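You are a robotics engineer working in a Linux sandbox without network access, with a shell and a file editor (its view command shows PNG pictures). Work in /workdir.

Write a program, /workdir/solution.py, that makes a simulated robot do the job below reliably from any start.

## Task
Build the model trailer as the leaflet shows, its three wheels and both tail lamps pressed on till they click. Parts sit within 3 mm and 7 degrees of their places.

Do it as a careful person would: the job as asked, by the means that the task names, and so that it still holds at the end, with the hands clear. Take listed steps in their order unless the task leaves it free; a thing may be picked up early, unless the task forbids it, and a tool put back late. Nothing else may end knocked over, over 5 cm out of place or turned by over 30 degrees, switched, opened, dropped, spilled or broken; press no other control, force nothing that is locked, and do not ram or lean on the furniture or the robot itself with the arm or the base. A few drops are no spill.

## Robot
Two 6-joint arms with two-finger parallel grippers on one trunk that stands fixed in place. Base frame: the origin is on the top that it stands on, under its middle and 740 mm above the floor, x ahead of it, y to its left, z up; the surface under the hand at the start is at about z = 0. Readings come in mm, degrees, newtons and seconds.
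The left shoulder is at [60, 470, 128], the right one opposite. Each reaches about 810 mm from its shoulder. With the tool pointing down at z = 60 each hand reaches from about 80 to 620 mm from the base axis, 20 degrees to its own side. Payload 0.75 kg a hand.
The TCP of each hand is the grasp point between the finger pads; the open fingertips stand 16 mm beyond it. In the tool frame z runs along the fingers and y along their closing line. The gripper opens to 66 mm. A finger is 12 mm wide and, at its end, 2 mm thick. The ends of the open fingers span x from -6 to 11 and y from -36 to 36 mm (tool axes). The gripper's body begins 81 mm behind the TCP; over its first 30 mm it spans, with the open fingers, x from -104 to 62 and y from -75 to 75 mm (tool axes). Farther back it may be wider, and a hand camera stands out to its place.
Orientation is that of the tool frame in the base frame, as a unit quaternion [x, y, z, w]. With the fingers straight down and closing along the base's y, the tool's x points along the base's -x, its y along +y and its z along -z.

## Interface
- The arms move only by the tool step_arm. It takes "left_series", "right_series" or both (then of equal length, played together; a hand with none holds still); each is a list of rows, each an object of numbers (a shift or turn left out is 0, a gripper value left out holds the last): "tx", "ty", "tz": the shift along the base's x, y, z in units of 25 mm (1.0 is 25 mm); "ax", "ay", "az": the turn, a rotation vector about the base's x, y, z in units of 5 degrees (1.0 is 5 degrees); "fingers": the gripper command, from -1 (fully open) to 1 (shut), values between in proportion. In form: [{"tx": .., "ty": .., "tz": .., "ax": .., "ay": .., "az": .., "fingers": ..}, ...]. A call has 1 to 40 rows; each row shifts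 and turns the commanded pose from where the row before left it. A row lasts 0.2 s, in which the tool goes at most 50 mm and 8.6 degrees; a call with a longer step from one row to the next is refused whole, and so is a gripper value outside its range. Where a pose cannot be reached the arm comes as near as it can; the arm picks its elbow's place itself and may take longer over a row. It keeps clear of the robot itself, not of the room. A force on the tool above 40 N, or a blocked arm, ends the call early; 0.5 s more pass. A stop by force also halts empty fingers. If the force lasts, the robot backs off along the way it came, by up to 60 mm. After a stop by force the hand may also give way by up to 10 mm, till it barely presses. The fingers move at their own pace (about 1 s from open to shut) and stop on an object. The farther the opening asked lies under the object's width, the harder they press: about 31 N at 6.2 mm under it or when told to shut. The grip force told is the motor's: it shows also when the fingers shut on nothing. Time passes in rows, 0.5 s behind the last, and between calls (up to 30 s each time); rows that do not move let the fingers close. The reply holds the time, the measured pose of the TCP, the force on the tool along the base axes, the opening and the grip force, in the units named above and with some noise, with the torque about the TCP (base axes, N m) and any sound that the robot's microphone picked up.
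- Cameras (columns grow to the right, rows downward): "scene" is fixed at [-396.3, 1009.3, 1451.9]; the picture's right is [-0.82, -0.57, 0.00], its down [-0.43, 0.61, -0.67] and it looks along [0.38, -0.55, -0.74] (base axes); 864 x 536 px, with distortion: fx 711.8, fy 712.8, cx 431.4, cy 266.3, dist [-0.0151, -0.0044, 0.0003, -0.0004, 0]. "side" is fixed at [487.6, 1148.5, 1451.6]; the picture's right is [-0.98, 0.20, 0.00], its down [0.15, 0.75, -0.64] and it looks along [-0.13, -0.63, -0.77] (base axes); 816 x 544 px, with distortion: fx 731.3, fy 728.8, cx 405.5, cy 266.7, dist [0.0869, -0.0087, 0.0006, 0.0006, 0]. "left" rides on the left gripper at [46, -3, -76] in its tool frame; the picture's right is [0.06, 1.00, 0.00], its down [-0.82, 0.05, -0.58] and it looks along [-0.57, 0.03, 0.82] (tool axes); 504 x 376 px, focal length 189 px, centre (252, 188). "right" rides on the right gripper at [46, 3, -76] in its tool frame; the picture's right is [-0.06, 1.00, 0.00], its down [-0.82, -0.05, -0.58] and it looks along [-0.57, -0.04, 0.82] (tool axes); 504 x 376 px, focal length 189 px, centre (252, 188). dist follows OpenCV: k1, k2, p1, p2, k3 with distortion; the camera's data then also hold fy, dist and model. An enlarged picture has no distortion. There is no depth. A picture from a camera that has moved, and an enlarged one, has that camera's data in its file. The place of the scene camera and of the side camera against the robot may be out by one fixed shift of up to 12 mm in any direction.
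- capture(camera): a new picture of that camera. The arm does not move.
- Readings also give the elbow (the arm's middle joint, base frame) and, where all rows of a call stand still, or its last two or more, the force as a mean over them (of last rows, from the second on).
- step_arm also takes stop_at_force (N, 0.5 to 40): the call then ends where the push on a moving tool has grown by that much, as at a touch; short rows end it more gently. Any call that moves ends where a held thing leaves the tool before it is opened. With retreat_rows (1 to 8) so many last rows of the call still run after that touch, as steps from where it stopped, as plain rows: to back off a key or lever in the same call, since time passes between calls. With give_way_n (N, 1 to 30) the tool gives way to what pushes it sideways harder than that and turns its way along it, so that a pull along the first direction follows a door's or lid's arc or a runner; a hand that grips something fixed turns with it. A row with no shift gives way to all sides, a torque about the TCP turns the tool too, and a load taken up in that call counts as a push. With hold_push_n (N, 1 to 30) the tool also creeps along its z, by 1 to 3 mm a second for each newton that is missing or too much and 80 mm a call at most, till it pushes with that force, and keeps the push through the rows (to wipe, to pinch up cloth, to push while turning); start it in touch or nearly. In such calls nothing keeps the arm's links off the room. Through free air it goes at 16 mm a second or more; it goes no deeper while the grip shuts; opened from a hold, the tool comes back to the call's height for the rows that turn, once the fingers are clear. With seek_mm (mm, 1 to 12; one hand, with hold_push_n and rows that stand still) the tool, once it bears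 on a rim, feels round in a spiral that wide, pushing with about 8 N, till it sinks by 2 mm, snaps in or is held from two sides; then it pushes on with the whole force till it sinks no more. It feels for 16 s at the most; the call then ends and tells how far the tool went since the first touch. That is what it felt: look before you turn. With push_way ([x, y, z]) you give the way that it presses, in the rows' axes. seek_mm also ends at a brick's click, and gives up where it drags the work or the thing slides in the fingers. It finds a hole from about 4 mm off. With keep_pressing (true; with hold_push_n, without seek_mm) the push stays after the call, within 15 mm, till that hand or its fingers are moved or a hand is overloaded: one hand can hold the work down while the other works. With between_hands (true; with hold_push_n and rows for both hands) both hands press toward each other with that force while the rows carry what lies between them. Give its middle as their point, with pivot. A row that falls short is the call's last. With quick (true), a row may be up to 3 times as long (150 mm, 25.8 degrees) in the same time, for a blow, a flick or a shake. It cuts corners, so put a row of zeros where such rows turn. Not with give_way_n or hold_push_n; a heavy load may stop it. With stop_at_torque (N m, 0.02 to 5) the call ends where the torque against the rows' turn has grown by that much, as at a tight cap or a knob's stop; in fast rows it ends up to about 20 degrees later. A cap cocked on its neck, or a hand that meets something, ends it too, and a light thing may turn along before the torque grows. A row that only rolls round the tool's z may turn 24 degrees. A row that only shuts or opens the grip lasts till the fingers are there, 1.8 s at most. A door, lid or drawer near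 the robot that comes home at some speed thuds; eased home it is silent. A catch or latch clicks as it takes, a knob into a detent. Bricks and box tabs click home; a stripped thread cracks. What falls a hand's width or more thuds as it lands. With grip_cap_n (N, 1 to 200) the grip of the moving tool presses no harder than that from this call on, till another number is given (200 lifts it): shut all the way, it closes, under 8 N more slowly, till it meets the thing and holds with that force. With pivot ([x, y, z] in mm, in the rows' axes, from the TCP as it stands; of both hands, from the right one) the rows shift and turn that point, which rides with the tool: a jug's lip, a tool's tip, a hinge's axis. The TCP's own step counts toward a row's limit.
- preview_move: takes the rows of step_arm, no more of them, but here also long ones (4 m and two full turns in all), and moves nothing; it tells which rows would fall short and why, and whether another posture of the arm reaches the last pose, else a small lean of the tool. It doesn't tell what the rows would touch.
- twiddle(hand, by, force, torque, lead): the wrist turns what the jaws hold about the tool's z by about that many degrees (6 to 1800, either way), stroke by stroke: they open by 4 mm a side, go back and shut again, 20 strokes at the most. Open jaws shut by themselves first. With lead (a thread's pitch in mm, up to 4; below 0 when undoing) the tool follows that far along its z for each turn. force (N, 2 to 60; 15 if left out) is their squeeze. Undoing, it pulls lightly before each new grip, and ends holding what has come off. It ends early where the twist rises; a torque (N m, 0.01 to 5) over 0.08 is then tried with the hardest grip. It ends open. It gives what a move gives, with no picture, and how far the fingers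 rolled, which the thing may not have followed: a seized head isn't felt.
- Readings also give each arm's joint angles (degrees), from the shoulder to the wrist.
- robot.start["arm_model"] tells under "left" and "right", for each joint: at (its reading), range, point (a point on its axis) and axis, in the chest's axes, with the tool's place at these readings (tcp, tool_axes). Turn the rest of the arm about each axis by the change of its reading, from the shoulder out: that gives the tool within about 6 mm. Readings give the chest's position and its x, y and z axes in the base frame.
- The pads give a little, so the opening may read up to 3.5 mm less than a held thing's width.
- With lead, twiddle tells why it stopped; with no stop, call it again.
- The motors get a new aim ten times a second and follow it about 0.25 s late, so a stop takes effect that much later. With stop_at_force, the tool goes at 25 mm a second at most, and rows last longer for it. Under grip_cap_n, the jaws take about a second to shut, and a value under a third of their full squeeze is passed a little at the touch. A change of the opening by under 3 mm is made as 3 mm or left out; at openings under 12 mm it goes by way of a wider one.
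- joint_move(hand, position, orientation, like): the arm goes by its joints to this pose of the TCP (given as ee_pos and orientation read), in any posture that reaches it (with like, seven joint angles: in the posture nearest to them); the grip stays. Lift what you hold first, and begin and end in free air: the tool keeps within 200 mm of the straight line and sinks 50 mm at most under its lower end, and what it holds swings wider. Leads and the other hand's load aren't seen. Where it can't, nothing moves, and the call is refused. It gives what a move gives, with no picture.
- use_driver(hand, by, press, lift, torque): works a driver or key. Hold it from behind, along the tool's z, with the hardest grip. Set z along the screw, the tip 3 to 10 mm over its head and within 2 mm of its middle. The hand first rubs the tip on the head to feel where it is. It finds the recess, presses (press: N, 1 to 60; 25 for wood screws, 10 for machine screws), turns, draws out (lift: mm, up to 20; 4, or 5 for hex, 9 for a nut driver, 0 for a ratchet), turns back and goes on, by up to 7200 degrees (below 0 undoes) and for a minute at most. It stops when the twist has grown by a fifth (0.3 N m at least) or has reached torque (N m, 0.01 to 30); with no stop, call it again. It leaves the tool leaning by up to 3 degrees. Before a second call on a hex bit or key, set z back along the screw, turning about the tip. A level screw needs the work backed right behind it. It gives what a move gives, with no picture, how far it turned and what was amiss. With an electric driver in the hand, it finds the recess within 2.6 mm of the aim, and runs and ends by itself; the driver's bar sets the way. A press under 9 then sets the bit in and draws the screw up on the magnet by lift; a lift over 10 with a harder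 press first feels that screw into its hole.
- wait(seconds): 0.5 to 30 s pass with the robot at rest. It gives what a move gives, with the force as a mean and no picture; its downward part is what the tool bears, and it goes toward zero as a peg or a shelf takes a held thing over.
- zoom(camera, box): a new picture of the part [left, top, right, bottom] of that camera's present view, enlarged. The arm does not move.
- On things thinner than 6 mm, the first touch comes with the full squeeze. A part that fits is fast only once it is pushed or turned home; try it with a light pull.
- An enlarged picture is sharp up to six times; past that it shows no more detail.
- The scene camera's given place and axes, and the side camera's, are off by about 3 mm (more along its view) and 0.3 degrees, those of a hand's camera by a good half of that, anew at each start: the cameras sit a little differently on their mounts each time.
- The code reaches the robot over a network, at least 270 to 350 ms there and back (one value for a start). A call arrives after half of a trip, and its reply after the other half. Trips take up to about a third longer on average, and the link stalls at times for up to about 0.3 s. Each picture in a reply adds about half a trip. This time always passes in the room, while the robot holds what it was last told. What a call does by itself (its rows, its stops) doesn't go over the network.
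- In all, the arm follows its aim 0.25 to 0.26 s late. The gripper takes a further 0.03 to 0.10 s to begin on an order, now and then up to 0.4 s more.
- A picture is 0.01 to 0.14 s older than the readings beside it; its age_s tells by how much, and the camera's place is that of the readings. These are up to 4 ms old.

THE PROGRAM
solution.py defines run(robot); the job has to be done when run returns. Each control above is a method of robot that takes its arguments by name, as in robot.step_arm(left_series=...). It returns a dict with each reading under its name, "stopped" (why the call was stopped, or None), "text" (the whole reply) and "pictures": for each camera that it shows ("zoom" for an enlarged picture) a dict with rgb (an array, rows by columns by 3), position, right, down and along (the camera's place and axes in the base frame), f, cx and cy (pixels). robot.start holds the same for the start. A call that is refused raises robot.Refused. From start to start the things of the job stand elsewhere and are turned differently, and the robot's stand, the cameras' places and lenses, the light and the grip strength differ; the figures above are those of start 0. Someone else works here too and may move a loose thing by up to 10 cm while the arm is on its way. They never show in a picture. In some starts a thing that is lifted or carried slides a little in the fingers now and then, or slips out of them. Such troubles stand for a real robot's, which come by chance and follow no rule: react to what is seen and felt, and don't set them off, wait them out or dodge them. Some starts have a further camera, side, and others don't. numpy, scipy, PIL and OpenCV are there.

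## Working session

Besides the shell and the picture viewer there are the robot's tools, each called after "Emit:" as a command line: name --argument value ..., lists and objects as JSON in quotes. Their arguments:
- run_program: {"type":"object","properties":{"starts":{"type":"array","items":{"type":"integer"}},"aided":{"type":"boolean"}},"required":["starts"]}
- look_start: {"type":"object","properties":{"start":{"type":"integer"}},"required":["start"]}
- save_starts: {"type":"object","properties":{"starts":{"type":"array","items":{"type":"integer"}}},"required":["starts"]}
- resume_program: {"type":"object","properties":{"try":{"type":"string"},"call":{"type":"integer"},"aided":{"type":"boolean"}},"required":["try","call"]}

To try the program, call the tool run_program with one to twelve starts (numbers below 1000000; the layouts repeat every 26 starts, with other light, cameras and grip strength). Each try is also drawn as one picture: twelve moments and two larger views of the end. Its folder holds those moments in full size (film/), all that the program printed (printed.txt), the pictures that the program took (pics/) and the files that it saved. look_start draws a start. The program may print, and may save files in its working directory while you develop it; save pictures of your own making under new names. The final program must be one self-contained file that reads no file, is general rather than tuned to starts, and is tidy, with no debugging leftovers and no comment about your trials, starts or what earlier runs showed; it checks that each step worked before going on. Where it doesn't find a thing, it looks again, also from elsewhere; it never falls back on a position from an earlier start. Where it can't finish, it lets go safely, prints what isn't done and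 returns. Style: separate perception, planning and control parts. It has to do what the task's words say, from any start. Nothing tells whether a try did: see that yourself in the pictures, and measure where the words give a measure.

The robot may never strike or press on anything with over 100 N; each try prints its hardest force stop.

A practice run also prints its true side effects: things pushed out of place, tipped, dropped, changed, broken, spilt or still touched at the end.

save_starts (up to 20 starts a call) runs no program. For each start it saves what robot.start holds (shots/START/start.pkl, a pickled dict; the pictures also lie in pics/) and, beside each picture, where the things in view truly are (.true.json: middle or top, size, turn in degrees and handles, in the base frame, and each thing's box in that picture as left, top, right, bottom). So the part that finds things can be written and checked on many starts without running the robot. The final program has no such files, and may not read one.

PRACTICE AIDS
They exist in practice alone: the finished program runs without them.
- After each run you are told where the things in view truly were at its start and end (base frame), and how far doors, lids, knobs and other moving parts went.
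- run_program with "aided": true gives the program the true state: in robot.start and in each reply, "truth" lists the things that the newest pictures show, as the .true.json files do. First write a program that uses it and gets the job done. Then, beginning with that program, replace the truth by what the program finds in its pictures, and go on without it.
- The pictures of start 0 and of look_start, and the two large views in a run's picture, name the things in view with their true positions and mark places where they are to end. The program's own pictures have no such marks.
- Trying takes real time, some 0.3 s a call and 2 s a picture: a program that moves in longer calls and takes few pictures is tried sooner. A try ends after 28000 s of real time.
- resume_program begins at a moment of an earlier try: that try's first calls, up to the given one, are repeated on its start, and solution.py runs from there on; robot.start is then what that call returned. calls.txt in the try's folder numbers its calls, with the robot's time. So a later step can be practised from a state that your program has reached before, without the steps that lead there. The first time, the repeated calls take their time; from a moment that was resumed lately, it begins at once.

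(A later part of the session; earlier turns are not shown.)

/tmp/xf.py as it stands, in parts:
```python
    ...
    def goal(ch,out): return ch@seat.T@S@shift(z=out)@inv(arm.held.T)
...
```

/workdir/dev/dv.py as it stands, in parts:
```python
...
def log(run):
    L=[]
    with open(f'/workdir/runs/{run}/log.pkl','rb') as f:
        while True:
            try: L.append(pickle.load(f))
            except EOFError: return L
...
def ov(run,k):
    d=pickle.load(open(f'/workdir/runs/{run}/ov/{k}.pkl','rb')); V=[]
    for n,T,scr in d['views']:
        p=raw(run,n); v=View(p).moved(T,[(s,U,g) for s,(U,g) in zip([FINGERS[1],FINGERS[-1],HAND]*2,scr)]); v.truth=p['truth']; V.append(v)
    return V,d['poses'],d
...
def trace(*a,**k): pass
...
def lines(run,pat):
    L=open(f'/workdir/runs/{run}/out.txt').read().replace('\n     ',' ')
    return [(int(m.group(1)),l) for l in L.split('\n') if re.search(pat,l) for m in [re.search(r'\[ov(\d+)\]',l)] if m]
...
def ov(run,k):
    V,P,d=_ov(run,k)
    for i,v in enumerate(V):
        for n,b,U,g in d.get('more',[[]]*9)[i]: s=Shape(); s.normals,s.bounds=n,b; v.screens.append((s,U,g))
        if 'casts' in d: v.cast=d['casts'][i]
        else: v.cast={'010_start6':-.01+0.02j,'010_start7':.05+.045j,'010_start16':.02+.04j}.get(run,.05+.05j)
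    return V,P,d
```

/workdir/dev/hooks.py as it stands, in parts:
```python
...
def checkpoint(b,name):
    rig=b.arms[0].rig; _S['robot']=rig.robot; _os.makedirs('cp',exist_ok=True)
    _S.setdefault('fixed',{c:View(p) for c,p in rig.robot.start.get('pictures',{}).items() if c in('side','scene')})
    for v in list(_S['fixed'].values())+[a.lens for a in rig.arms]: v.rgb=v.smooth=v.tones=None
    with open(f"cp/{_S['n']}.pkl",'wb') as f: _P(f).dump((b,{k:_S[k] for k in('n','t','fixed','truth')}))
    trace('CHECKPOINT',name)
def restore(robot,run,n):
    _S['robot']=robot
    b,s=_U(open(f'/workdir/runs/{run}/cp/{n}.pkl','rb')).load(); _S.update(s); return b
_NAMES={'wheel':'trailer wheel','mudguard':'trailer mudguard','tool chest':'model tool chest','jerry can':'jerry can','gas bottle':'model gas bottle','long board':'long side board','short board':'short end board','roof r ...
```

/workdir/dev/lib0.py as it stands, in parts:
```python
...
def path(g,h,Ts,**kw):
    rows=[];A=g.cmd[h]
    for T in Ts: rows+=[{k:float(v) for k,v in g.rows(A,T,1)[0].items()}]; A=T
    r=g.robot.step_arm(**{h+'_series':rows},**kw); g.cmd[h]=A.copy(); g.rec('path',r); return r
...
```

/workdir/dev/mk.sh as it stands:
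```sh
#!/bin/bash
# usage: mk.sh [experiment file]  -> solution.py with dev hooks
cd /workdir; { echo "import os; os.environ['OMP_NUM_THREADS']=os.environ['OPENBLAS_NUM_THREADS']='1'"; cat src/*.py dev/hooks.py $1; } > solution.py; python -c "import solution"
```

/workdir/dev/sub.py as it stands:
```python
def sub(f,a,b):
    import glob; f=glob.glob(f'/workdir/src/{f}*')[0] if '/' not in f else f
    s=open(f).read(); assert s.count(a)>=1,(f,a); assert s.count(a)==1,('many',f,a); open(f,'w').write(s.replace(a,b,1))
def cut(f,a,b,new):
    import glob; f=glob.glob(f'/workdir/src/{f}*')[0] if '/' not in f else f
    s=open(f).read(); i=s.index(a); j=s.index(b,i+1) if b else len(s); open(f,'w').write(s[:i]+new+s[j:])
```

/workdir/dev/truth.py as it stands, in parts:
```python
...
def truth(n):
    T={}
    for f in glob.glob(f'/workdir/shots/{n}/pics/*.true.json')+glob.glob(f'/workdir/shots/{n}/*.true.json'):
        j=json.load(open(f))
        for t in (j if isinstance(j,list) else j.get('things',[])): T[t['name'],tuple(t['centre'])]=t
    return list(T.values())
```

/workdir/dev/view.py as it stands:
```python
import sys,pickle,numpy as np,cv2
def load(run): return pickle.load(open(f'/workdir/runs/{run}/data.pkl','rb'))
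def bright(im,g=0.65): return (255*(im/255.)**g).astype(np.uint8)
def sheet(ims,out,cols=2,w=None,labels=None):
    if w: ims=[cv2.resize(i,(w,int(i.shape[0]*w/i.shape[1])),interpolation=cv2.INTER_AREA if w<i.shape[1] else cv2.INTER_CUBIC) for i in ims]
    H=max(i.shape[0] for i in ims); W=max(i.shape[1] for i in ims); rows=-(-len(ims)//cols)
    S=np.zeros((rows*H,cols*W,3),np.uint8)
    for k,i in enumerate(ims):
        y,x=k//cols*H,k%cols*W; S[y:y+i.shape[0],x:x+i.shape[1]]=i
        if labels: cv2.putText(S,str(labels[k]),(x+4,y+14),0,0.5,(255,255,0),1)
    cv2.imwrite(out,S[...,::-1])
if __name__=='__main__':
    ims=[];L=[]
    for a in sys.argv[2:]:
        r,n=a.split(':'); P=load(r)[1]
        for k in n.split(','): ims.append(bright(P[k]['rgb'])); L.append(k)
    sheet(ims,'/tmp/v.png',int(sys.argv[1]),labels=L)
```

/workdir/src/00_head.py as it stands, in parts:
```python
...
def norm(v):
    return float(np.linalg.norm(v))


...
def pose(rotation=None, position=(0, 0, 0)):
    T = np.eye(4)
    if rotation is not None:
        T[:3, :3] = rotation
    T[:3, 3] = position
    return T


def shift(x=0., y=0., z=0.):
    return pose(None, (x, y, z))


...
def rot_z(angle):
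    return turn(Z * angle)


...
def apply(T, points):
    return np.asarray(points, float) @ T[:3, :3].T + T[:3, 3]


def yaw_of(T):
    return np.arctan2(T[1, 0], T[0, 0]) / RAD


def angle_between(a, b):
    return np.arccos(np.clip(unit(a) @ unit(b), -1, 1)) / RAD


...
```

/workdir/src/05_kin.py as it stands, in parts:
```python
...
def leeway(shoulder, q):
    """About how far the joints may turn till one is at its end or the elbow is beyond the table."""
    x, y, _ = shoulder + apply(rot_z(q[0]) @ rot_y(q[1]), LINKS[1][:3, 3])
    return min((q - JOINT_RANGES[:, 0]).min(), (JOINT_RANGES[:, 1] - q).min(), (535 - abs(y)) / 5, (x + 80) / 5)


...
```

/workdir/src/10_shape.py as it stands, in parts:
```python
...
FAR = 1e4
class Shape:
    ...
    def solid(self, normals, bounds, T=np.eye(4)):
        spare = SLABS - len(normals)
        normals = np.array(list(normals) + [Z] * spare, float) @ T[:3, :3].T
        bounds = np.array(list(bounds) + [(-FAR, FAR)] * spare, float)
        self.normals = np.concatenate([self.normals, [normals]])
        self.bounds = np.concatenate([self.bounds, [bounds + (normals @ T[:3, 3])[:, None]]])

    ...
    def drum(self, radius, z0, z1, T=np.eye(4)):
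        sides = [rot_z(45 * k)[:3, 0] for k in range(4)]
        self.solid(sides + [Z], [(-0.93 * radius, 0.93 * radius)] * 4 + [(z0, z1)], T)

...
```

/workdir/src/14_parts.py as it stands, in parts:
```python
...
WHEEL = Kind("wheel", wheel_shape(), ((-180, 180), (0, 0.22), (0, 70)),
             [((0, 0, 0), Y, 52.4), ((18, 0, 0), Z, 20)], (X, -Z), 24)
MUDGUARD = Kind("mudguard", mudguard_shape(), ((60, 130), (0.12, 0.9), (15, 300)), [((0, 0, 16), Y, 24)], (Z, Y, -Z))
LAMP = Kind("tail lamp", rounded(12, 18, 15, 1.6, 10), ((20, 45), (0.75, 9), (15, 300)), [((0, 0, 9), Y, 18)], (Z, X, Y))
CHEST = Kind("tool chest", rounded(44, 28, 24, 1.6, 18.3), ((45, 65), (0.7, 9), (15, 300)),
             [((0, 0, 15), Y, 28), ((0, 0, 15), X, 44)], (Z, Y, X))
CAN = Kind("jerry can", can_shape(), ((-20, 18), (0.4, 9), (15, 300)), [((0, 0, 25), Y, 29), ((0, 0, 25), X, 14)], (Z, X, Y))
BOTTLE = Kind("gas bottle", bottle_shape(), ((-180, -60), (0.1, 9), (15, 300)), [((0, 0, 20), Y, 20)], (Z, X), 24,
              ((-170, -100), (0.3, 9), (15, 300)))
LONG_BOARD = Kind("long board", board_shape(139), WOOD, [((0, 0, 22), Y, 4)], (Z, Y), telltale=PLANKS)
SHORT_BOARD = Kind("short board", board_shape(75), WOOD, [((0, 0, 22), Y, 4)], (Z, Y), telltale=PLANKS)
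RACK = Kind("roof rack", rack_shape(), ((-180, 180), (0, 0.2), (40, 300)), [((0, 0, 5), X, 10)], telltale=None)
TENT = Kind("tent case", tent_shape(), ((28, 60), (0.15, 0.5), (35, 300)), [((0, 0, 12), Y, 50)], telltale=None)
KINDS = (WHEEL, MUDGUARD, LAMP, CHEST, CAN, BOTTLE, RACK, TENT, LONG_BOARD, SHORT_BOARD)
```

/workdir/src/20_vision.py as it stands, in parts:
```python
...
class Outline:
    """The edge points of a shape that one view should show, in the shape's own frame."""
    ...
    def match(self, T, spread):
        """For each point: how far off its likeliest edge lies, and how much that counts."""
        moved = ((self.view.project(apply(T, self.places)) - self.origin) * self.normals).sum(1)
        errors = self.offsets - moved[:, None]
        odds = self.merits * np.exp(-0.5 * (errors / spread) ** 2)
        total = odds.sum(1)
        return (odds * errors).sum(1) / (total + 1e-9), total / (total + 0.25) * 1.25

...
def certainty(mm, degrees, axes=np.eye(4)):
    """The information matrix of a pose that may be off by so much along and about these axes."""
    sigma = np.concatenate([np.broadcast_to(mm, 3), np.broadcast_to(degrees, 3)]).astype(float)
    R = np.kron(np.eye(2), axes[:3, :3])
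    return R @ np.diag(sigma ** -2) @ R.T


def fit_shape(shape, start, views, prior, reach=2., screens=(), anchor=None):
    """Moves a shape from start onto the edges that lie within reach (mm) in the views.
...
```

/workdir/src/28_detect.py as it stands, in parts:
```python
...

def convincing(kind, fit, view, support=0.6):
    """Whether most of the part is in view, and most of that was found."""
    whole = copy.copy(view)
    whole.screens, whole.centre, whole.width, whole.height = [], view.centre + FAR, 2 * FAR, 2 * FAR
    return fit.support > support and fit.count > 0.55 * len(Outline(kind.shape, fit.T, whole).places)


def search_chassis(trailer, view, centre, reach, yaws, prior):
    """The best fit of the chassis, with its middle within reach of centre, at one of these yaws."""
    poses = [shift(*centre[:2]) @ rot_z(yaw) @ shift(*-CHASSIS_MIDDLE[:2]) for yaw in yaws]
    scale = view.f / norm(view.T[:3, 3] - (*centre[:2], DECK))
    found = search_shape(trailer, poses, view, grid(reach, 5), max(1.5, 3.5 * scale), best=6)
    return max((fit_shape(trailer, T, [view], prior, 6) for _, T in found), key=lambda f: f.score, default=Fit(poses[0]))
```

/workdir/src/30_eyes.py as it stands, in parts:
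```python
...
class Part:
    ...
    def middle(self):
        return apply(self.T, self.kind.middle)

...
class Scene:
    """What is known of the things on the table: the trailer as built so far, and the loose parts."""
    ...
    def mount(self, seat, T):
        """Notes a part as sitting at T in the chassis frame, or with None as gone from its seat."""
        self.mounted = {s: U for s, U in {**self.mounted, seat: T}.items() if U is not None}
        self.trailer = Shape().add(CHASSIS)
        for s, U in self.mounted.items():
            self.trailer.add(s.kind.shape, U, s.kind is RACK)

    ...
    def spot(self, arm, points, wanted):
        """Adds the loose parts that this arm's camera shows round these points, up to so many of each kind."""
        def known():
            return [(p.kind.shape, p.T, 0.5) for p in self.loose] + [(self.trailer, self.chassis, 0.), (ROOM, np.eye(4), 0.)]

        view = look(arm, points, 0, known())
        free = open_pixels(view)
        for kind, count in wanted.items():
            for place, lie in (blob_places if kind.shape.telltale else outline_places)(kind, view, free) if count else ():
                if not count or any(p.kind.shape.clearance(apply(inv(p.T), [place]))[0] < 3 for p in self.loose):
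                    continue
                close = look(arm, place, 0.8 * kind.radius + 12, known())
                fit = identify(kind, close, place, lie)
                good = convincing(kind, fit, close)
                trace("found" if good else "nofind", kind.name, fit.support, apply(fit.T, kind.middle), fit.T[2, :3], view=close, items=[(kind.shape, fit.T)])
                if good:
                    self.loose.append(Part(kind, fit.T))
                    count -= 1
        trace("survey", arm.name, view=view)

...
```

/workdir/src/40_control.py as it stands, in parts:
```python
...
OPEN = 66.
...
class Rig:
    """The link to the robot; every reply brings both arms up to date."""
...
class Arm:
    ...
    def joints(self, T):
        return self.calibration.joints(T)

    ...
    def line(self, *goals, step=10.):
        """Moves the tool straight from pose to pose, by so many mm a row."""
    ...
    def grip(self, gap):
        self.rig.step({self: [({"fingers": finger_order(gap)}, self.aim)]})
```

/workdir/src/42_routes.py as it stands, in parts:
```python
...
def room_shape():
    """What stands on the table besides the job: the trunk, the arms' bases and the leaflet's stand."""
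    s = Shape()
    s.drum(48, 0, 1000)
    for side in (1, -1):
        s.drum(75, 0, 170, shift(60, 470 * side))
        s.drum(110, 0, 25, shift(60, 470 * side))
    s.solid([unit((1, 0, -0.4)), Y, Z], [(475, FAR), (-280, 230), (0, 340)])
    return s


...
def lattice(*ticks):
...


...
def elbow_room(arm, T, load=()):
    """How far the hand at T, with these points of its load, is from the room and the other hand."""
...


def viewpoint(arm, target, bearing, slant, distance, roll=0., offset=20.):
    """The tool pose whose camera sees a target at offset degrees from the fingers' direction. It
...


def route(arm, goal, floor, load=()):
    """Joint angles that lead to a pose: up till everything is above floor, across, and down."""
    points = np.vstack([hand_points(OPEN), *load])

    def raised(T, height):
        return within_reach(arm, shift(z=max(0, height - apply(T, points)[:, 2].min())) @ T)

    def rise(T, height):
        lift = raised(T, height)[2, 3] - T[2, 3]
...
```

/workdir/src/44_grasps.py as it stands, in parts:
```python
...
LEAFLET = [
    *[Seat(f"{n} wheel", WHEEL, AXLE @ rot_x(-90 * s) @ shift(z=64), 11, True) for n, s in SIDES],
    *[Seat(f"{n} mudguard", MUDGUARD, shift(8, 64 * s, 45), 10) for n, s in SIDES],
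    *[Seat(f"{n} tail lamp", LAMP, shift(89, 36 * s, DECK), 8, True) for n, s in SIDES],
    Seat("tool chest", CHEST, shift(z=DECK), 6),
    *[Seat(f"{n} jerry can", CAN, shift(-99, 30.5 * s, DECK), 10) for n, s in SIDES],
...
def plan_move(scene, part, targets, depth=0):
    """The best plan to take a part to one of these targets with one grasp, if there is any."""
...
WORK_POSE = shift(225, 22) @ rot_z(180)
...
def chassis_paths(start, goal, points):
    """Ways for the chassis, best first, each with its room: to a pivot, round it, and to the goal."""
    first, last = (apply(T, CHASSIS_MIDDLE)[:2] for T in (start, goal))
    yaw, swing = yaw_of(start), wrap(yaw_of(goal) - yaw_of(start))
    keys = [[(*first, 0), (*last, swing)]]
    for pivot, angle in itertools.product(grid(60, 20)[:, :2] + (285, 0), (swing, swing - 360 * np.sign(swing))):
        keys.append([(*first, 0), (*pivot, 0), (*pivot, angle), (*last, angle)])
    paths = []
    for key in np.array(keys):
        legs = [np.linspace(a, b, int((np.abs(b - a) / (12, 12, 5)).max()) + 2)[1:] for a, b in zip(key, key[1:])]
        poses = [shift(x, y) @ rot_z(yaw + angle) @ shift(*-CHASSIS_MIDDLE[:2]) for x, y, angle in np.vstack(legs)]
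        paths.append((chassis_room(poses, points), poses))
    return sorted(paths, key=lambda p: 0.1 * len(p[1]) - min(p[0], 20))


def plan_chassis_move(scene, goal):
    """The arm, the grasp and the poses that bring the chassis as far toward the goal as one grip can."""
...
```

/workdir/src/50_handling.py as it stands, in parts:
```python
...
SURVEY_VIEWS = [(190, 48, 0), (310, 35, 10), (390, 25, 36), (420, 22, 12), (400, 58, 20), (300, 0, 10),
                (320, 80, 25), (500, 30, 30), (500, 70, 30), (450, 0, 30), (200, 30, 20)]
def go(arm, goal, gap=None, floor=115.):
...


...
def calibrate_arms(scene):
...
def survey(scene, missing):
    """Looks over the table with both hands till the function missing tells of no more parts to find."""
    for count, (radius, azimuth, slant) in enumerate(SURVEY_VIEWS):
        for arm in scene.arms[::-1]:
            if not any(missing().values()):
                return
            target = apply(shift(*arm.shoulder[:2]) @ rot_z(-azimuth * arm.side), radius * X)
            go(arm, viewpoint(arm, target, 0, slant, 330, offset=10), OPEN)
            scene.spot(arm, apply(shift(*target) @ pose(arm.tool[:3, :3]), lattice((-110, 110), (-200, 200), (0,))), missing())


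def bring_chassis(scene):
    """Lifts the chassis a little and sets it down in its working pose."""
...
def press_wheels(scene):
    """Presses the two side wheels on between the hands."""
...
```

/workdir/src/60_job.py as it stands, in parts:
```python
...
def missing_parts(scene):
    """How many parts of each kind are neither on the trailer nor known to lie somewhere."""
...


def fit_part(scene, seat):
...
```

```bash
cd /workdir && cat dev/dv.py dev/o.sh dev/show.py dev/sub.py dev/truth.py; for s in 14; do dev/o.sh 15 $s "found|nofind|survey|TEXT" 130; done
```

```text
import os
os.environ['OMP_NUM_THREADS']=os.environ['OPENBLAS_NUM_THREADS']='1'
import sys,glob,pickle,time,pickle as _pickle; sys.path.insert(0,'/workdir/dev')
for _f in sorted(glob.glob('/workdir/src/*.py')): exec(compile(open(_f).read(),_f,'exec'))
from view import load,bright,sheet
np.set_printoptions(precision=2,suppress=True,linewidth=200)
def draw(view,items,scale=1,screens=(),im=None):
    if im is None:
        im=bright(view.rgb).copy()
        if scale!=1: im=cv2.resize(im,None,fx=scale,fy=scale,interpolation=cv2.INTER_CUBIC)
    for shape,T in items:
        o=Outline(shape,T,view,[s for s in screens if s[0] is not shape])
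        if len(o.places)==0: continue
        o.measure(T,4); e,t=o.match(T,1.0)
        for p,w in zip((o.origin+0.5)*scale-0.5,t):
            cv2.circle(im,(int(p[0]*16),int(p[1]*16)),16,(0,255,0) if w>0.5 else (255,0,0),-1,cv2.LINE_AA,4)
    return im
def readpose(r,h): return pose(Rotation.from_quat(r[h+'_orientation']).as_matrix(),r[h+'_ee_pos'])
def truth_chassis(truth):
    t=[t for t in truth if 'chassis' in t['name']][0]
    return shift(*t['centre'][:2])@rot_z(t['yaw'])@shift(57)
def bundle(build,g,free,obs,rounds=(2.,1.2,0.8,0.5,0.35,0.3,0.3),prior=certainty(20,5),psig=1.):
    """obs: list of [T,views,screens]; refines parameters g[free] and the poses"""
    g=dict(g)
    for mm in rounds:
        S=build(g); D=[]
        for k in free:
            for e in(1e-3,-1e-3):
                S2=build({**g,k:g[k]+e})
                if S2.edges.shape==S.edges.shape: break
            D.append(((S2.edges[:,:3]-S.edges[:,:3])/e,(S2.edges[:,12]-S.edges[:,12])/e))
        DP=np.array([d[0] for d in D]); DR=np.array([d[1] for d in D])
        H=np.eye(len(free))/psig**2; b=np.zeros(len(free))
        for ob in obs:
            pr=ob[3] if len(ob)>3 else prior
            f=fit_shape(S,ob[0],ob[1],pr,0.6,ob[2],anchor=ob[4] if len(ob)>4 else None); T=ob[0]=f.T
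            A=np.zeros((6+len(free),)*2); a=np.zeros(6+len(free)); A[:6,:6]=pr
            if len(ob)>4: a[:6]=pr@difference(T,ob[4])
            for o in f.outlines:
                sc=o.view.f/np.median((apply(T,o.places)-o.view.T[:3,3])@o.view.T[:3,2]); sp=max(0.7,mm*0.6*sc)
                o.measure(T,2.2*sp+1); e,t=o.match(T,sp); J=o.slopes(T); pl=J[:,:3]@T[:3,:3]
                Jp=((DP[:,o.rows]+DR[:,o.rows,None]*o.out)*pl).sum(2).T
                J=np.hstack([J,Jp]); W=J.T*(t*o.weights/(2*sp)**2); A+=W@J; a+=W@e
            K=np.linalg.solve(A[:6,:6],np.c_[A[:6,6:],a[:6]])
            H+=A[6:,6:]-A[6:,:6]@K[:,:-1]; b+=a[6:]-A[6:,:6]@K[:,-1]
        d=np.linalg.solve(H,b)
        for k,x in zip(free,d): g[k]+=x
    sd=np.sqrt(np.diag(np.linalg.inv(H)))
    print(', '.join(f'{k}={g[k]:.2f}'+('?' if s>0.15 else '') for k,s in zip(free,sd)))
    return g
def log(run):
    L=[]
    with open(f'/workdir/runs/{run}/log.pkl','rb') as f:
        while True:
            try: L.append(pickle.load(f))
            except EOFError: return L
def raw(run,n):
    p=pickle.load(open(f'/workdir/runs/{run}/raw/{n}.pkl','rb')); p['rgb']=cv2.imdecode(p['rgb'],1); return p
def ov(run,k):
    d=pickle.load(open(f'/workdir/runs/{run}/ov/{k}.pkl','rb')); V=[]
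    for n,T,scr in d['views']:
        p=raw(run,n); v=View(p).moved(T,[(s,U,g) for s,(U,g) in zip([FINGERS[1],FINGERS[-1],HAND]*2,scr)]); v.truth=p['truth']; V.append(v)
    return V,d['poses'],d
exec(open("/workdir/dev/hooks.py").read().split("def record")[1].split("\n",2)[2]); _S={}
def trace(*a,**k): pass
def record(*a): pass
SH={'left':np.array([60,470,128.]),'right':np.array([60,-470,128.])}
def moves(run):
    L=[]
    with open(f'/workdir/runs/{run}/moves.pkl','rb') as f:
        while True:
            try: L.append(pickle.load(f))
            except EOFError: return L
import re
def lines(run,pat):
    L=open(f'/workdir/runs/{run}/out.txt').read().replace('\n     ',' ')
    return [(int(m.group(1)),l) for l in L.split('\n') if re.search(pat,l) for m in [re.search(r'\[ov(\d+)\]',l)] if m]
_ov=ov; _C={}
def ov(run,k):
    V,P,d=_ov(run,k)
    for i,v in enumerate(V):
        for n,b,U,g in d.get('more',[[]]*9)[i]: s=Shape(); s.normals,s.bounds=n,b; v.screens.append((s,U,g))
        if 'casts' in d: v.cast=d['casts'][i]
        else: v.cast={'010_start6':-.01+0.02j,'010_start7':.05+.045j,'010_start16':.02+.04j}.get(run,.05+.05j)
    return V,P,d
#!/bin/bash
# o.sh run start [grep pattern] [width]
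grep -v "joints allow\|CHECKPOINT" /workdir/runs/$(printf %03d $1)_start$2*/out.txt | grep -E "${3:-.}" | sed -E 's/ +/ /g; s/\[ /[/g; s/ \]/]/g; s/([^0-9])0\./\1./g' | cut -c1-${4:-170}
import sys,os,glob,cv2,numpy as np
sys.path.insert(0,'/workdir/dev'); from view import sheet
if os.path.exists('/tmp/v.png'): os.remove('/tmp/v.png')
ims=[];L=[]
for a in sys.argv[1:]:
    r,n=a.split(':'); a,b=r.split('_'); d=f'/workdir/runs/{int(a):03d}_start{b}'
    d=glob.glob(d)[0] if glob.glob(d) else glob.glob(f'/workdir/runs/{int(a):03d}_*')[0]
    for k in n.split(','):
        ks=range(int(k.split('-')[0]),int(k.split('-')[-1])+1)
        for k in ks:
            im=cv2.imread(f'{d}/ov/{k}.jpg')
            if im is None: continue
            for x in range(0,im.shape[1],504): ims.append(im[:,x:x+504,::-1]); L.append(f'{r}:{k}')
n=len(ims); cols=n if n<=3 else 2 if n==4 else 3 if n<=9 else 4
sheet(ims,'/tmp/v.png',cols,w=None if cols<4 else 420,labels=L)
def sub(f,a,b):
    import glob; f=glob.glob(f'/workdir/src/{f}*')[0] if '/' not in f else f
    s=open(f).read(); assert s.count(a)>=1,(f,a); assert s.count(a)==1,('many',f,a); open(f,'w').write(s.replace(a,b,1))
def cut(f,a,b,new):
    import glob; f=glob.glob(f'/workdir/src/{f}*')[0] if '/' not in f else f
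    s=open(f).read(); i=s.index(a); j=s.index(b,i+1) if b else len(s); open(f,'w').write(s[:i]+new+s[j:])
import json,glob
def truth(n):
    T={}
    for f in glob.glob(f'/workdir/shots/{n}/pics/*.true.json')+glob.glob(f'/workdir/shots/{n}/*.true.json'):
        j=json.load(open(f))
        for t in (j if isinstance(j,list) else j.get('things',[])): T[t['name'],tuple(t['centre'])]=t
    return list(T.values())
#46 105s nofind wheel .20 [289.63 -102.81 32.] [1. -. .] [ov16]
#47 105s nofind wheel .20 [451.33 -205.52 32.] [1. . .] [ov17]
#48 105s nofind wheel .08 [131.42 -218.94 26.] [1. . -.] [ov18]
#49 105s nofind wheel .09 [467.69 -461.05 26.] [1. -. .] [ov19]
#50 105s found tail lamp .97 [175.4 -430.02 13.43] [. . 1.] [ov20]
#51 105s found tail lamp .94 [176.32 -379.98 13.52] [-. -. 1.] [ov21]
#52 105s found tool chest .78 [243.52 -255.99 18.04] [-. . 1.] [ov22]
#53 105s found jerry can .95 [113.11 -207.74 19.57] [. -. 1.] [ov23]
#54 105s found jerry can .78 [178.87 -224.38 25.41] [.05 .01 1.] [ov24]
#55 105s found gas bottle .98 [177.1 -327.22 25.] [-. . 1.] [ov25]
#56 105s found roof rack .72 [352.15 -328.24 20.96] [. -. 1.] [ov26]
#57 105s found tent case .93 [241.31 -376.36 16.89] [-. . 1.] [ov27]
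#57 105s survey right [ov28]
#60 124s found wheel .76 [186.41 394.16 32.29] [1. -. -.05] [ov29]
#61 124s found wheel .76 [185.96 308.83 32.08] [1. . -.05] [ov30]
#62 124s found wheel .66 [185.08 225.69 39.94] [1. -. .] [ov31]
#63 124s found mudguard .91 [98.58 259.57 11.83] [.05 -.06 1.] [ov32]
#64 124s found mudguard .80 [250.41 372.54 15.23] [. . 1.] [ov33]
#65 124s nofind long board .50 [386.49 233.76 21.63] [-.01 1. .04] [ov34]
#66 124s nofind long board .46 [322.22 232.92 16.17] [-. . 1.] [ov35]
#67 124s found short board .88 [379.68 223.45 22.5] [-. -. 1.] [ov36]
#68 124s found short board .78 [320.58 382.35 22.04] [-. . 1.] [ov37]
#68 124s survey left [ov38]
#70 141s survey right [ov39]
#73 143s found long board .92 [380.16 349.91 22.69] [. -. 1.] [ov40]
#73 143s survey left [ov41]
#75 148s survey right [ov42]
#77 151s survey left [ov43]
#79 155s survey right [ov44]
#81 159s survey left [ov45]
#83 162s survey right [ov46]
#86 166s nofind long board .54 [319.93 241.74 21.99] [. -. 1.] [ov47]
#86 166s survey left [ov48]
#88 173s survey right [ov49]
#90 178s survey left [ov50]
#91 184s TEXT stopped in row 23 (right hand): the arm was blocked (upper arm on something outside); the commanded pose is now the 
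#92 185s TEXT None hardest press of base, trunk or arm so far: 41 N
 scene=Scene(Rig(robot).arms); calibrate_arms(scene); survey(scene,lambda: missing_parts(scene)); trace('missing',{k.name:n for k,
 File "solution.py", line 1706, in survey
```

View /workdir/start0/pics/000_side.png

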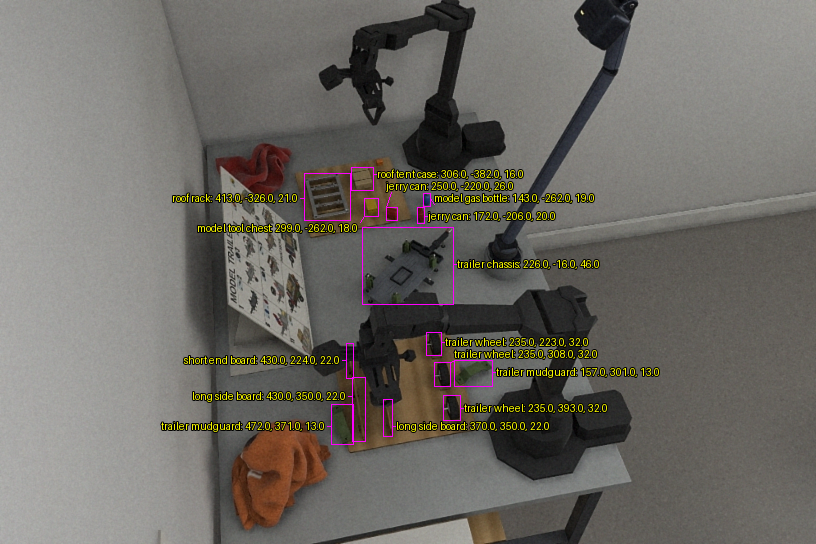

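```bash
cd /workdir && python dev/show.py 15_14:34,35,38,47,48,40 && cat > /tmp/a.py <<'E'
exec(open('/workdir/dev/dv.py').read())
from truth import truth
for t in truth(14):
    if 'board' in t['name']: print(t['name'],t['centre'],t['size'],t['yaw'])
L=log('015_start14')
for n,tool,kw,r in L[-4:]: print(n,tool,r['right_elbow'],r['right_joint angles'],r['right_ee_pos'],r['left_elbow'])
for s in (0,3,4,14):
    E=np.array([r['right_elbow']+r['left_elbow'] for n,tool,kw,r in log(f'015_start{s}')]); print(s,E.min(0),E.max(0))
E
python /tmp/a.py
```

```text
long side board [320.0, 350.0, 22.0] [139.0, 4.0, 32.0] -90.0
short end board [320.0, 224.0, 22.0] [75.0, 4.0, 32.0] -90.0
long side board [380.0, 350.0, 22.0] [139.0, 4.0, 32.0] -90.0
short end board [380.0, 224.0, 22.0] [75.0, 4.0, 32.0] -90.0
87 step_arm [46.9, -470.2, 433.9] [-0.5, -13.7, 0.0, 101.0, 0.0, 91.5, 1.1] [350.7, -472.4, 247.7] [66.0, 461.9, 434.1]
89 step_arm [46.0, -470.1, 434.1] [-0.5, -13.8, 0.0, 101.2, 0.0, 91.5, 1.1] [350.2, -472.6, 247.5] [47.0, 469.9, 433.8]
91 step_arm [32.1, -570.1, 416.0] [74.3, -31.2, 0.0, 118.9, 0.5, 77.5, 1.2] [125.2, -232.5, 234.0] [47.0, 469.9, 433.8]
92 joint_move [32.1, -570.1, 416.0] [74.3, -31.1, 0.0, 118.9, 0.5, 77.4, 1.2] [125.3, -232.2, 234.2] [47.0, 469.9, 433.8]
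0 [ -47.  -519.1  400.8  -52.9  349.   403.9] [ 128.  -344.   434.1  129.1  520.3  434. ]
3 [ -42.2 -521.1  373.   -47.9  288.9  363.2] [ 172.  -312.9  434.   190.   519.8  434.1]
4 [  11.  -500.8  392.1    9.9  294.   359. ] [ 158.1 -334.   434.1  178.   499.   434. ]
14 [ -49.  -570.1  409.   -45.9  315.   385.1] [ 147.2 -373.   434.1  148.9  515.   434.2]
```

View /tmp/v.png

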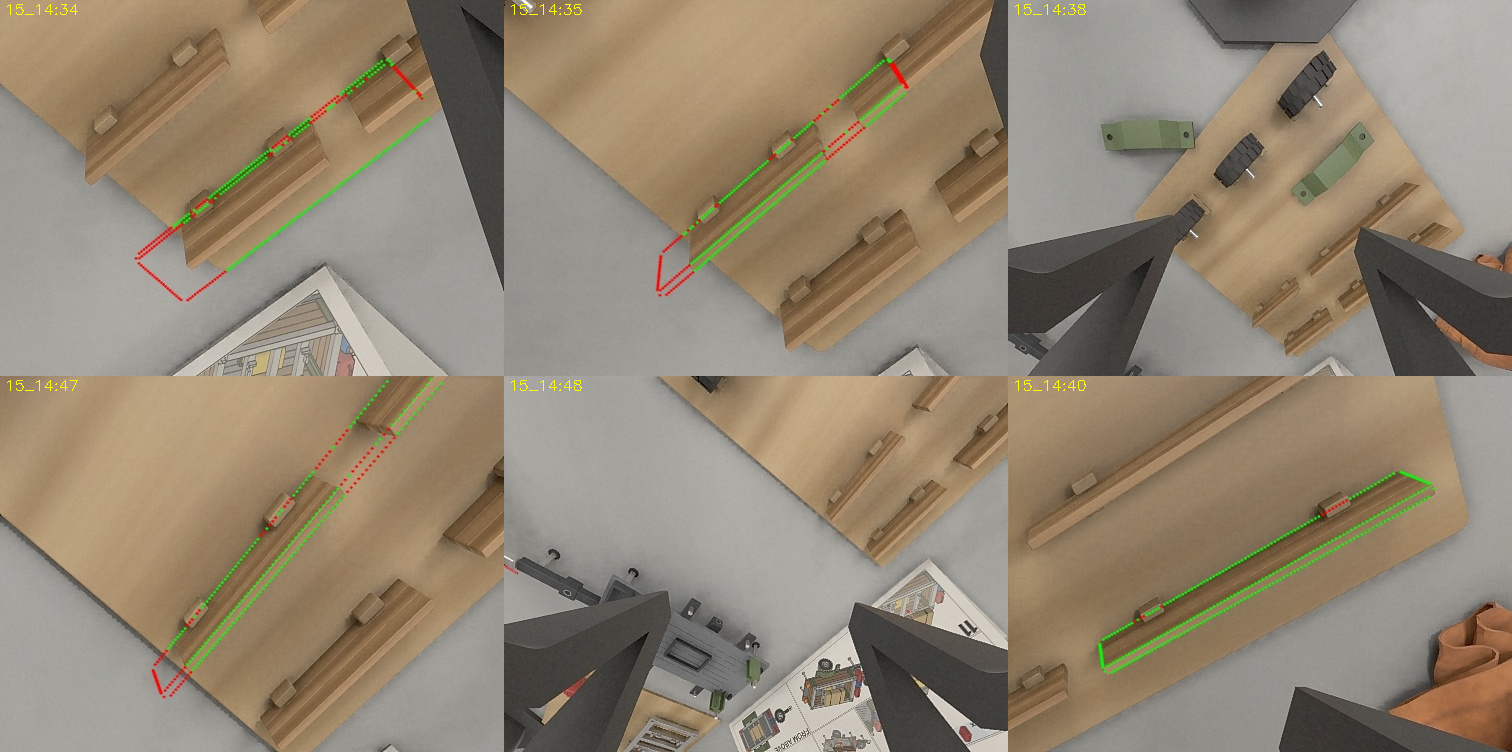

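```bash
cd /workdir && cat > /tmp/e.py <<'E'
import sys; sys.path.insert(0,'/workdir/dev')
from sub import *
sub('44','for key in np.array(keys):','for key in map(np.array, keys):')
cut('28','def convincing','def search_chassis','''def both_ends_found(fit):
    """Whether the edges at both ends along x were found, as they are not for a short board on a long one."""
    outline = fit.outlines[0]
    trust = outline.match(fit.T, 1.)[1]
    length = outline.shape.edges[:, 0].max() - 0.3
    return all(trust[end].sum() > 0.45 * end.sum() + 1 for end in (outline.places[:, 0] > length, outline.places[:, 0] < -length))


def convincing(kind, fit, view, support=0.6):
    """Whether most of the part is in view, and most of that was found."""
    whole = copy.copy(view)
    whole.screens, whole.centre, whole.width, whole.height = [], view.centre + FAR, 2 * FAR, 2 * FAR
    return (fit.support > support and fit.count > 0.55 * len(Outline(kind.shape, fit.T, whole).places)
            and (kind not in BOARDS or both_ends_found(fit)))


''')
sub('14','KINDS = (WHEEL, MUDGUARD, LAMP, CHEST, CAN, BOTTLE, RACK, TENT, LONG_BOARD, SHORT_BOARD)','BOARDS = (LONG_BOARD, SHORT_BOARD)\nKINDS = (WHEEL, MUDGUARD, LAMP, CHEST, CAN, BOTTLE, RACK, TENT, *BOARDS)')
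sub('42','''the trunk, the arms' bases and the leaflet's stand."""''','''the trunk, the arms' bases, the leaflet's stand
    and any wall beside the table."""''')
sub('42','''        s.drum(110, 0, 25, shift(60, 470 * side))
''','''        s.drum(110, 0, 25, shift(60, 470 * side))
        s.solid([side * Y], [(600, FAR)])
''')
sub('42','def route(','''def vantage(arm, target, slant, distance):
    """A pose that the arm reaches and whose camera sees a target at about this slant, if there is one."""
    tilts = sorted(itertools.product(range(-30, 61, 10), (0, 40, -40)), key=lambda t: abs(t[0]) + abs(t[1]) / 2)
    for more, bearing in tilts:
        T = viewpoint(arm, target, bearing, slant + more, distance, offset=10)
        if abs(slant + more) < 60 and leeway(arm.shoulder, arm.joints(T)) > 0 and elbow_room(arm, T) > 20:
            return T
    return None


def route(''')
sub('50','''            go(arm, viewpoint(arm, target, 0, slant, 330, offset=10), OPEN)
            scene.spot(arm, apply(shift(*target) @ pose(arm.tool[:3, :3]), lattice((-110, 110), (-200, 200), (0,))), missing())
''','''            goal = vantage(arm, target, slant, 330)
            if goal is not None:
                go(arm, goal, OPEN)
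                scene.spot(arm, apply(shift(*target) @ pose(goal[:3, :3]), lattice((-110, 110), (-200, 200), (0,))), missing())
''')
E
python /tmp/e.py && cat > /tmp/a.py <<'E'
exec(open('/workdir/dev/dv.py').read())
from truth import truth
for s in (0,3,4,14):
    run=f'015_start{s}'
    for k,l in lines(run,'(found|nofind) .* board'):
        V,P,d=ov(run,k); kind=LONG_BOARD if 'long' in l else SHORT_BOARD
        f=fit_shape(kind.shape,P[0],V,certainty(1,1),1); o=f.outlines[0]; t=o.match(f.T,1.)[1]; L=o.shape.edges[:,0].max()-.3
        print(s,l.split()[2:6],convincing(kind,f,V[0]),[(round(t[e].mean(),2),e.sum()) for e in (o.places[:,0]>L,o.places[:,0]<-L) if e.any()])
for s,n in ((0,79),(3,86),(4,80)):
    sc=restore(None,f'015_start{s}',n); TT=truth(s)
    print(s,[ (p.kind.name[:6],round(min(norm(p.middle-t['centre']) for t in TT if _NAMES.get(p.kind.name,'lamp') in t['name'] or 'chassis' in t['name']))) for p in sc.loose])
    t=time.time(); arm,g,P=plan_chassis_move(sc,WORK_POSE); print(time.time()-t,arm.name,g.width,g.T[:3,2],len(P),P[0][:3,3],P[-1][:3,3],yaw_of(P[0]),yaw_of(P[-1]))
for arm in sc.arms: print([vantage(arm,apply(shift(*arm.shoulder[:2])@rot_z(-a*arm.side),r*X),sl,330) is not None for r,a,sl in SURVEY_VIEWS])
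E
python /tmp/a.py
```

```text
0 ['nofind', 'long', 'board', '0.54'] False [(np.float64(0.16), np.int64(21))]
0 ['nofind', 'long', 'board', '0.44'] False [(np.float64(0.2), np.int64(42)), (np.float64(0.0), np.int64(21))]
0 ['found', 'short', 'board', '0.83'] True [(np.float64(0.64), np.int64(42)), (np.float64(0.99), np.int64(21))]
0 ['found', 'short', 'board', '0.85'] True [(np.float64(0.65), np.int64(42)), (np.float64(0.98), np.int64(21))]
0 ['found', 'long', 'board', '0.88'] True [(np.float64(0.97), np.int64(21)), (np.float64(0.88), np.int64(21))]
0 ['found', 'long', 'board', '0.63'] False [(np.float64(0.03), np.int64(16)), (np.float64(0.17), np.int64(12))]
3 ['nofind', 'long', 'board', '0.57'] False [(np.float64(0.05), np.int64(21))]
3 ['nofind', 'long', 'board', '0.45'] False [(np.float64(0.08), np.int64(42)), (np.float64(0.0), np.int64(21))]
3 ['found', 'short', 'board', '0.89'] False [(np.float64(0.98), np.int64(21))]
3 ['found', 'short', 'board', '0.86'] True [(np.float64(0.87), np.int64(42)), (np.float64(0.99), np.int64(21))]
3 ['found', 'long', 'board', '0.75'] False [(np.float64(0.56), np.int64(21))]
3 ['nofind', 'long', 'board', '0.55'] False [(np.float64(0.1), np.int64(15)), (np.float64(0.16), np.int64(21))]
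3 ['found', 'long', 'board', '0.68'] False [(np.float64(1.0), np.int64(21)), (np.float64(0.96), np.int64(1))]
4 ['nofind', 'long', 'board', '0.50'] False [(np.float64(0.0), np.int64(21))]
4 ['nofind', 'long', 'board', '0.47'] False [(np.float64(0.18), np.int64(42)), (np.float64(0.0), np.int64(21))]
4 ['found', 'short', 'board', '0.86'] True [(np.float64(0.67), np.int64(42)), (np.float64(1.0), np.int64(21))]
4 ['found', 'short', 'board', '0.88'] True [(np.float64(0.66), np.int64(42)), (np.float64(0.99), np.int64(21))]
4 ['found', 'long', 'board', '0.92'] True [(np.float64(0.99), np.int64(21)), (np.float64(0.98), np.int64(21))]
4 ['found', 'long', 'board', '0.89'] True [(np.float64(0.98), np.int64(21)), (np.float64(0.88), np.int64(21))]
14 ['nofind', 'long', 'board', '0.50'] False [(np.float64(0.17), np.int64(32)), (np.float64(0.0), np.int64(21))]
14 ['nofind', 'long', 'board', '0.46'] False [(np.float64(0.13), np.int64(42)), (np.float64(0.0), np.int64(21))]
14 ['found', 'short', 'board', '0.88'] True [(np.float64(0.68), np.int64(42)), (np.float64(0.99), np.int64(21))]
14 ['found', 'short', 'board', '0.78'] False [(np.float64(0.99), np.int64(21)), (np.float64(0.01), np.int64(19))]
14 ['found', 'long', 'board', '0.92'] True [(np.float64(1.0), np.int64(21)), (np.float64(0.96), np.int64(21))]
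14 ['nofind', 'long', 'board', '0.54'] False [(np.float64(0.02), np.int64(21))]
0 [('tail l', 428), ('tail l', 378), ('tool c', 9), ('jerry ', 8), ('gas bo', 11), ('tent c', 7), ('wheel', 2), ('wheel', 1), ('wheel', 1), ('mudgua', 13), ('short ', 12), ('short ', 12), ('jerry ', 8), ('roof r', 8), ('long b', 12), ('long b', 41), ('mudgua', 12)]
1.7308859825134277 left 51 [ 0.  0. -1.] 29 [279.29  20.    10.  ] [225.  22.  10.] 40.321686927908 180.0
3 [('tail l', 466), ('tail l', 438), ('tool c', 5), ('jerry ', 11), ('jerry ', 5), ('gas bo', 8), ('tent c', 8), ('wheel', 11), ('wheel', 11), ('wheel', 12), ('mudgua', 4), ('short ', 94), ('short ', 1), ('roof r', 6), ('mudgua', 1), ('long b', 16), ('long b', 29)]
1.0333764553070068 right 51 [ 0.    0.26 -0.97] 41 [392.8   -0.88  10.  ] [225.  22.  10.] 32.337850351100414 180.0
4 [('tail l', 452), ('tail l', 403), ('tool c', 2), ('jerry ', 1), ('gas bo', 2), ('tent c', 2), ('wheel', 13), ('wheel', 12), ('wheel', 12), ('mudgua', 1), ('mudgua', 2), ('short ', 2), ('short ', 1), ('jerry ', 1), ('roof r', 2), ('long b', 2), ('long b', 2)]
1.1957974433898926 right 51 [ 0.  0. -1.] 19 [338.19 -54.94  10.  ] [225.  22.  10.] -90.44308568245633 -180.0
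[True, True, True, True, True, True, True, True, True, True, True]
[True, True, True, True, True, True, True, True, True, True, True]
```

```bash
cd /workdir && python - <<'E'
import sys; sys.path.insert(0,'/workdir/dev')
from sub import *
sub('30','0.8 * kind.radius + 12','1.15 * kind.radius + 10')
E
cat > /tmp/a.py <<'E'
exec(open('/workdir/dev/dv.py').read())
for s,n in ((0,79),(3,86),(4,80)):
    sc=restore(None,f'015_start{s}',n); sc.chassis=WORK_POSE
    for seat in LEAFLET:
        if s and seat.kind not in (WHEEL,CAN): continue
        parts=[p for p in sc.loose if p.kind is seat.kind]; part=max(parts,key=lambda p:abs(p.middle[1]))
        t=time.time(); plan=plan_move(sc,part,[sc.chassis@seat.T@shift(z=seat.short)],seat.depth)
        if plan:
            A,B=plan.source@plan.grasp.T,plan.target@plan.grasp.T
            print(s,seat.name,plan.arm.name,round(plan.score,1),plan.grasp.width,'slant',round(angle_between(A[:3,2],-Z)),round(angle_between(B[:3,2],-Z)),plan.arm.joints(A).round(),plan.arm.joints(B).round(),round(time.time()-t,1))
        else: print(s,seat.name,None)
        sc.loose.remove(part); sc.mount(seat,seat.T)
E
python /tmp/a.py
```

```text
0 left wheel left 36.4 20 slant 0 0 [-23. -20. 145.   0.  58.  67.] [-67.  18. 100.   0.  65. -67.] 2.4
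0 right wheel left 36.1 20 slant 15 0 [-51.  -2. 129.  11.  69.  34.] [-73.  42.  59.   0.  82. 107.] 2.4
0 left mudguard left 37.0 24 slant 15 0 [-12.  34.  79.  -2.  85.  71.] [-67.  17.  98.   0.  68. -68.] 0.3
0 right mudguard left 37.6 24 slant 7 8 [-49. -12. 146.  -9.  52. -64.] [-70.  43.  55.  -7.  88. -69.] 0.4
0 left tail lamp right 33.0 18 slant 8 8 [  2. -16. 151.  10.  47. -96.] [85. 39. 62. -8. 79. 89.] 0.4
0 right tail lamp right 33.0 18 slant 8 8 [ 16. -15. 150.  10.  45. -81.] [84. 24. 88. -9. 68. 90.] 0.4
0 tool chest right 38.8 44 slant 0 0 [ 40.   6. 124.  -0.  52.  40.] [ 72.  37.  65.  -0.  79. -15.] 0.9
0 left jerry can right 36.7 14 slant 15 15 [  43.    6.  123.   17.   57. -109.] [ 61.  41.  57.   7.  70. -28.] 0.7
0 right jerry can right 38.9 29 slant 0 0 [ 66.  -0. 131.  -0.  51.  67.] [61. 39. 59. -0. 83. 63.] 0.8
0 gas bottle right 37.9 20 slant 8 8 [ 61. -13. 145.  10.  47. -77.] [ 62.  40.  59.   1.  75. -11.] 3.7
0 spare wheel left 31.8 52.4 slant 53 38 [-36.  30. 101. -27.  98. 154.] [-41.  43.  63. -38.  82. -78.] 1.9
0 left side board left 38.1 4 slant 0 0 [-21.   9. 118.   0.  57.  69.] [-67.  20.  91.   0.  72. -68.] 0.4
0 right side board None
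0 front end board left 38.6 4 slant 0 0 [-38.  18. 103.   0.  62.  53.] [-62.  34.  68.   0.  81.  28.] 0.4
0 rear end board left 39.2 4 slant 0 0 [-33.  27.  90.   0.  67.  57.] [-78.  24.  86.   0.  74.  11.] 0.4
0 roof rack right 39.4 10 slant 0 0 [ 22.  16. 109.  -0.  56.  22.] [ 72.  36.  62.  -0.  83. -15.] 0.3
0 tent case right 38.4 50 slant 0 0 [ 20.  -3. 136.  -0.  48. -70.] [72. 35. 61. -0. 85. 74.] 0.5
3 left wheel left 36.7 20 slant 15 0 [-40.  -2. 129.  13.  64.  45.] [-67.  18.  99.  -0.  63. -65.] 2.8
3 right wheel left 36.3 20 slant 0 0 [-44.  -0. 124.  -0.  57.  48.] [-73.  41.  60.  -0.  80. 109.] 2.5
3 left jerry can right 36.7 14 slant 15 15 [ 54.  -7. 139. -23.  40.  71.] [ 62.  42.  55.   4.  69. -27.] 0.5
3 right jerry can None
3 spare wheel left 31.8 52.4 slant 52 38 [-37.  39.  84. -30. 102. 151.] [-41.  44.  62. -38.  80. -76.] 2.5
4 left wheel left 36.3 20 slant 1 0 [-24. -22. 146.  -2.  56.  64.] [-66.  17. 100.  -2.  62. -68.] 2.4
4 right wheel left 36.2 20 slant 15 0 [-52.  -3. 130.   7.  66.  31.] [-73.  41.  60.  -2.  79. 105.] 2.4
4 left jerry can right 36.9 14 slant 15 15 [ 65.  -4. 135. -20.  45.  78.] [ 61.  41.  57.   8.  70. -33.] 0.7
4 right jerry can right 39.0 29 slant 0 0 [ 68.  -1. 131.  -0.  50. -54.] [60. 39. 59.  0. 82. 59.] 0.8
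4 spare wheel left 31.8 52.4 slant 55 38 [-40.  32.  98. -26. 100. 138.] [-41.  43.  64. -40.  79. -78.] 1.6
```

```bash
cd /workdir && cat > /tmp/x.py <<'E'
def attempt(scene,seat):
    for i in range(2):
        try: return fit_part(scene,seat)
        except Trouble as e:
            trace('TROUBLE',e)
            for arm in scene.arms:
                if arm.held or arm.gap<60: arm.held=None; arm.grip(min(OPEN,arm.gap+10)); arm.line(shift(z=40)@arm.tool)
def run(robot):
  try:
    scene=Scene(Rig(robot).arms); calibrate_arms(scene); survey(scene,lambda: missing_parts(scene)); trace('missing',{k.name:n for k,n in missing_parts(scene).items() if n}); checkpoint(scene,'surveyed')
    bring_chassis(scene); checkpoint(scene,'brought')
    for seat in LEAFLET[:2]: attempt(scene,seat); checkpoint(scene,seat.name)
    press_wheels(scene); checkpoint(scene,'pressed')
    for seat in LEAFLET[2:6]: attempt(scene,seat); checkpoint(scene,seat.name)
  except Exception: trace(_tb.format_exc())
E
dev/mk.sh /tmp/x.py
```

```text
(no output)
```

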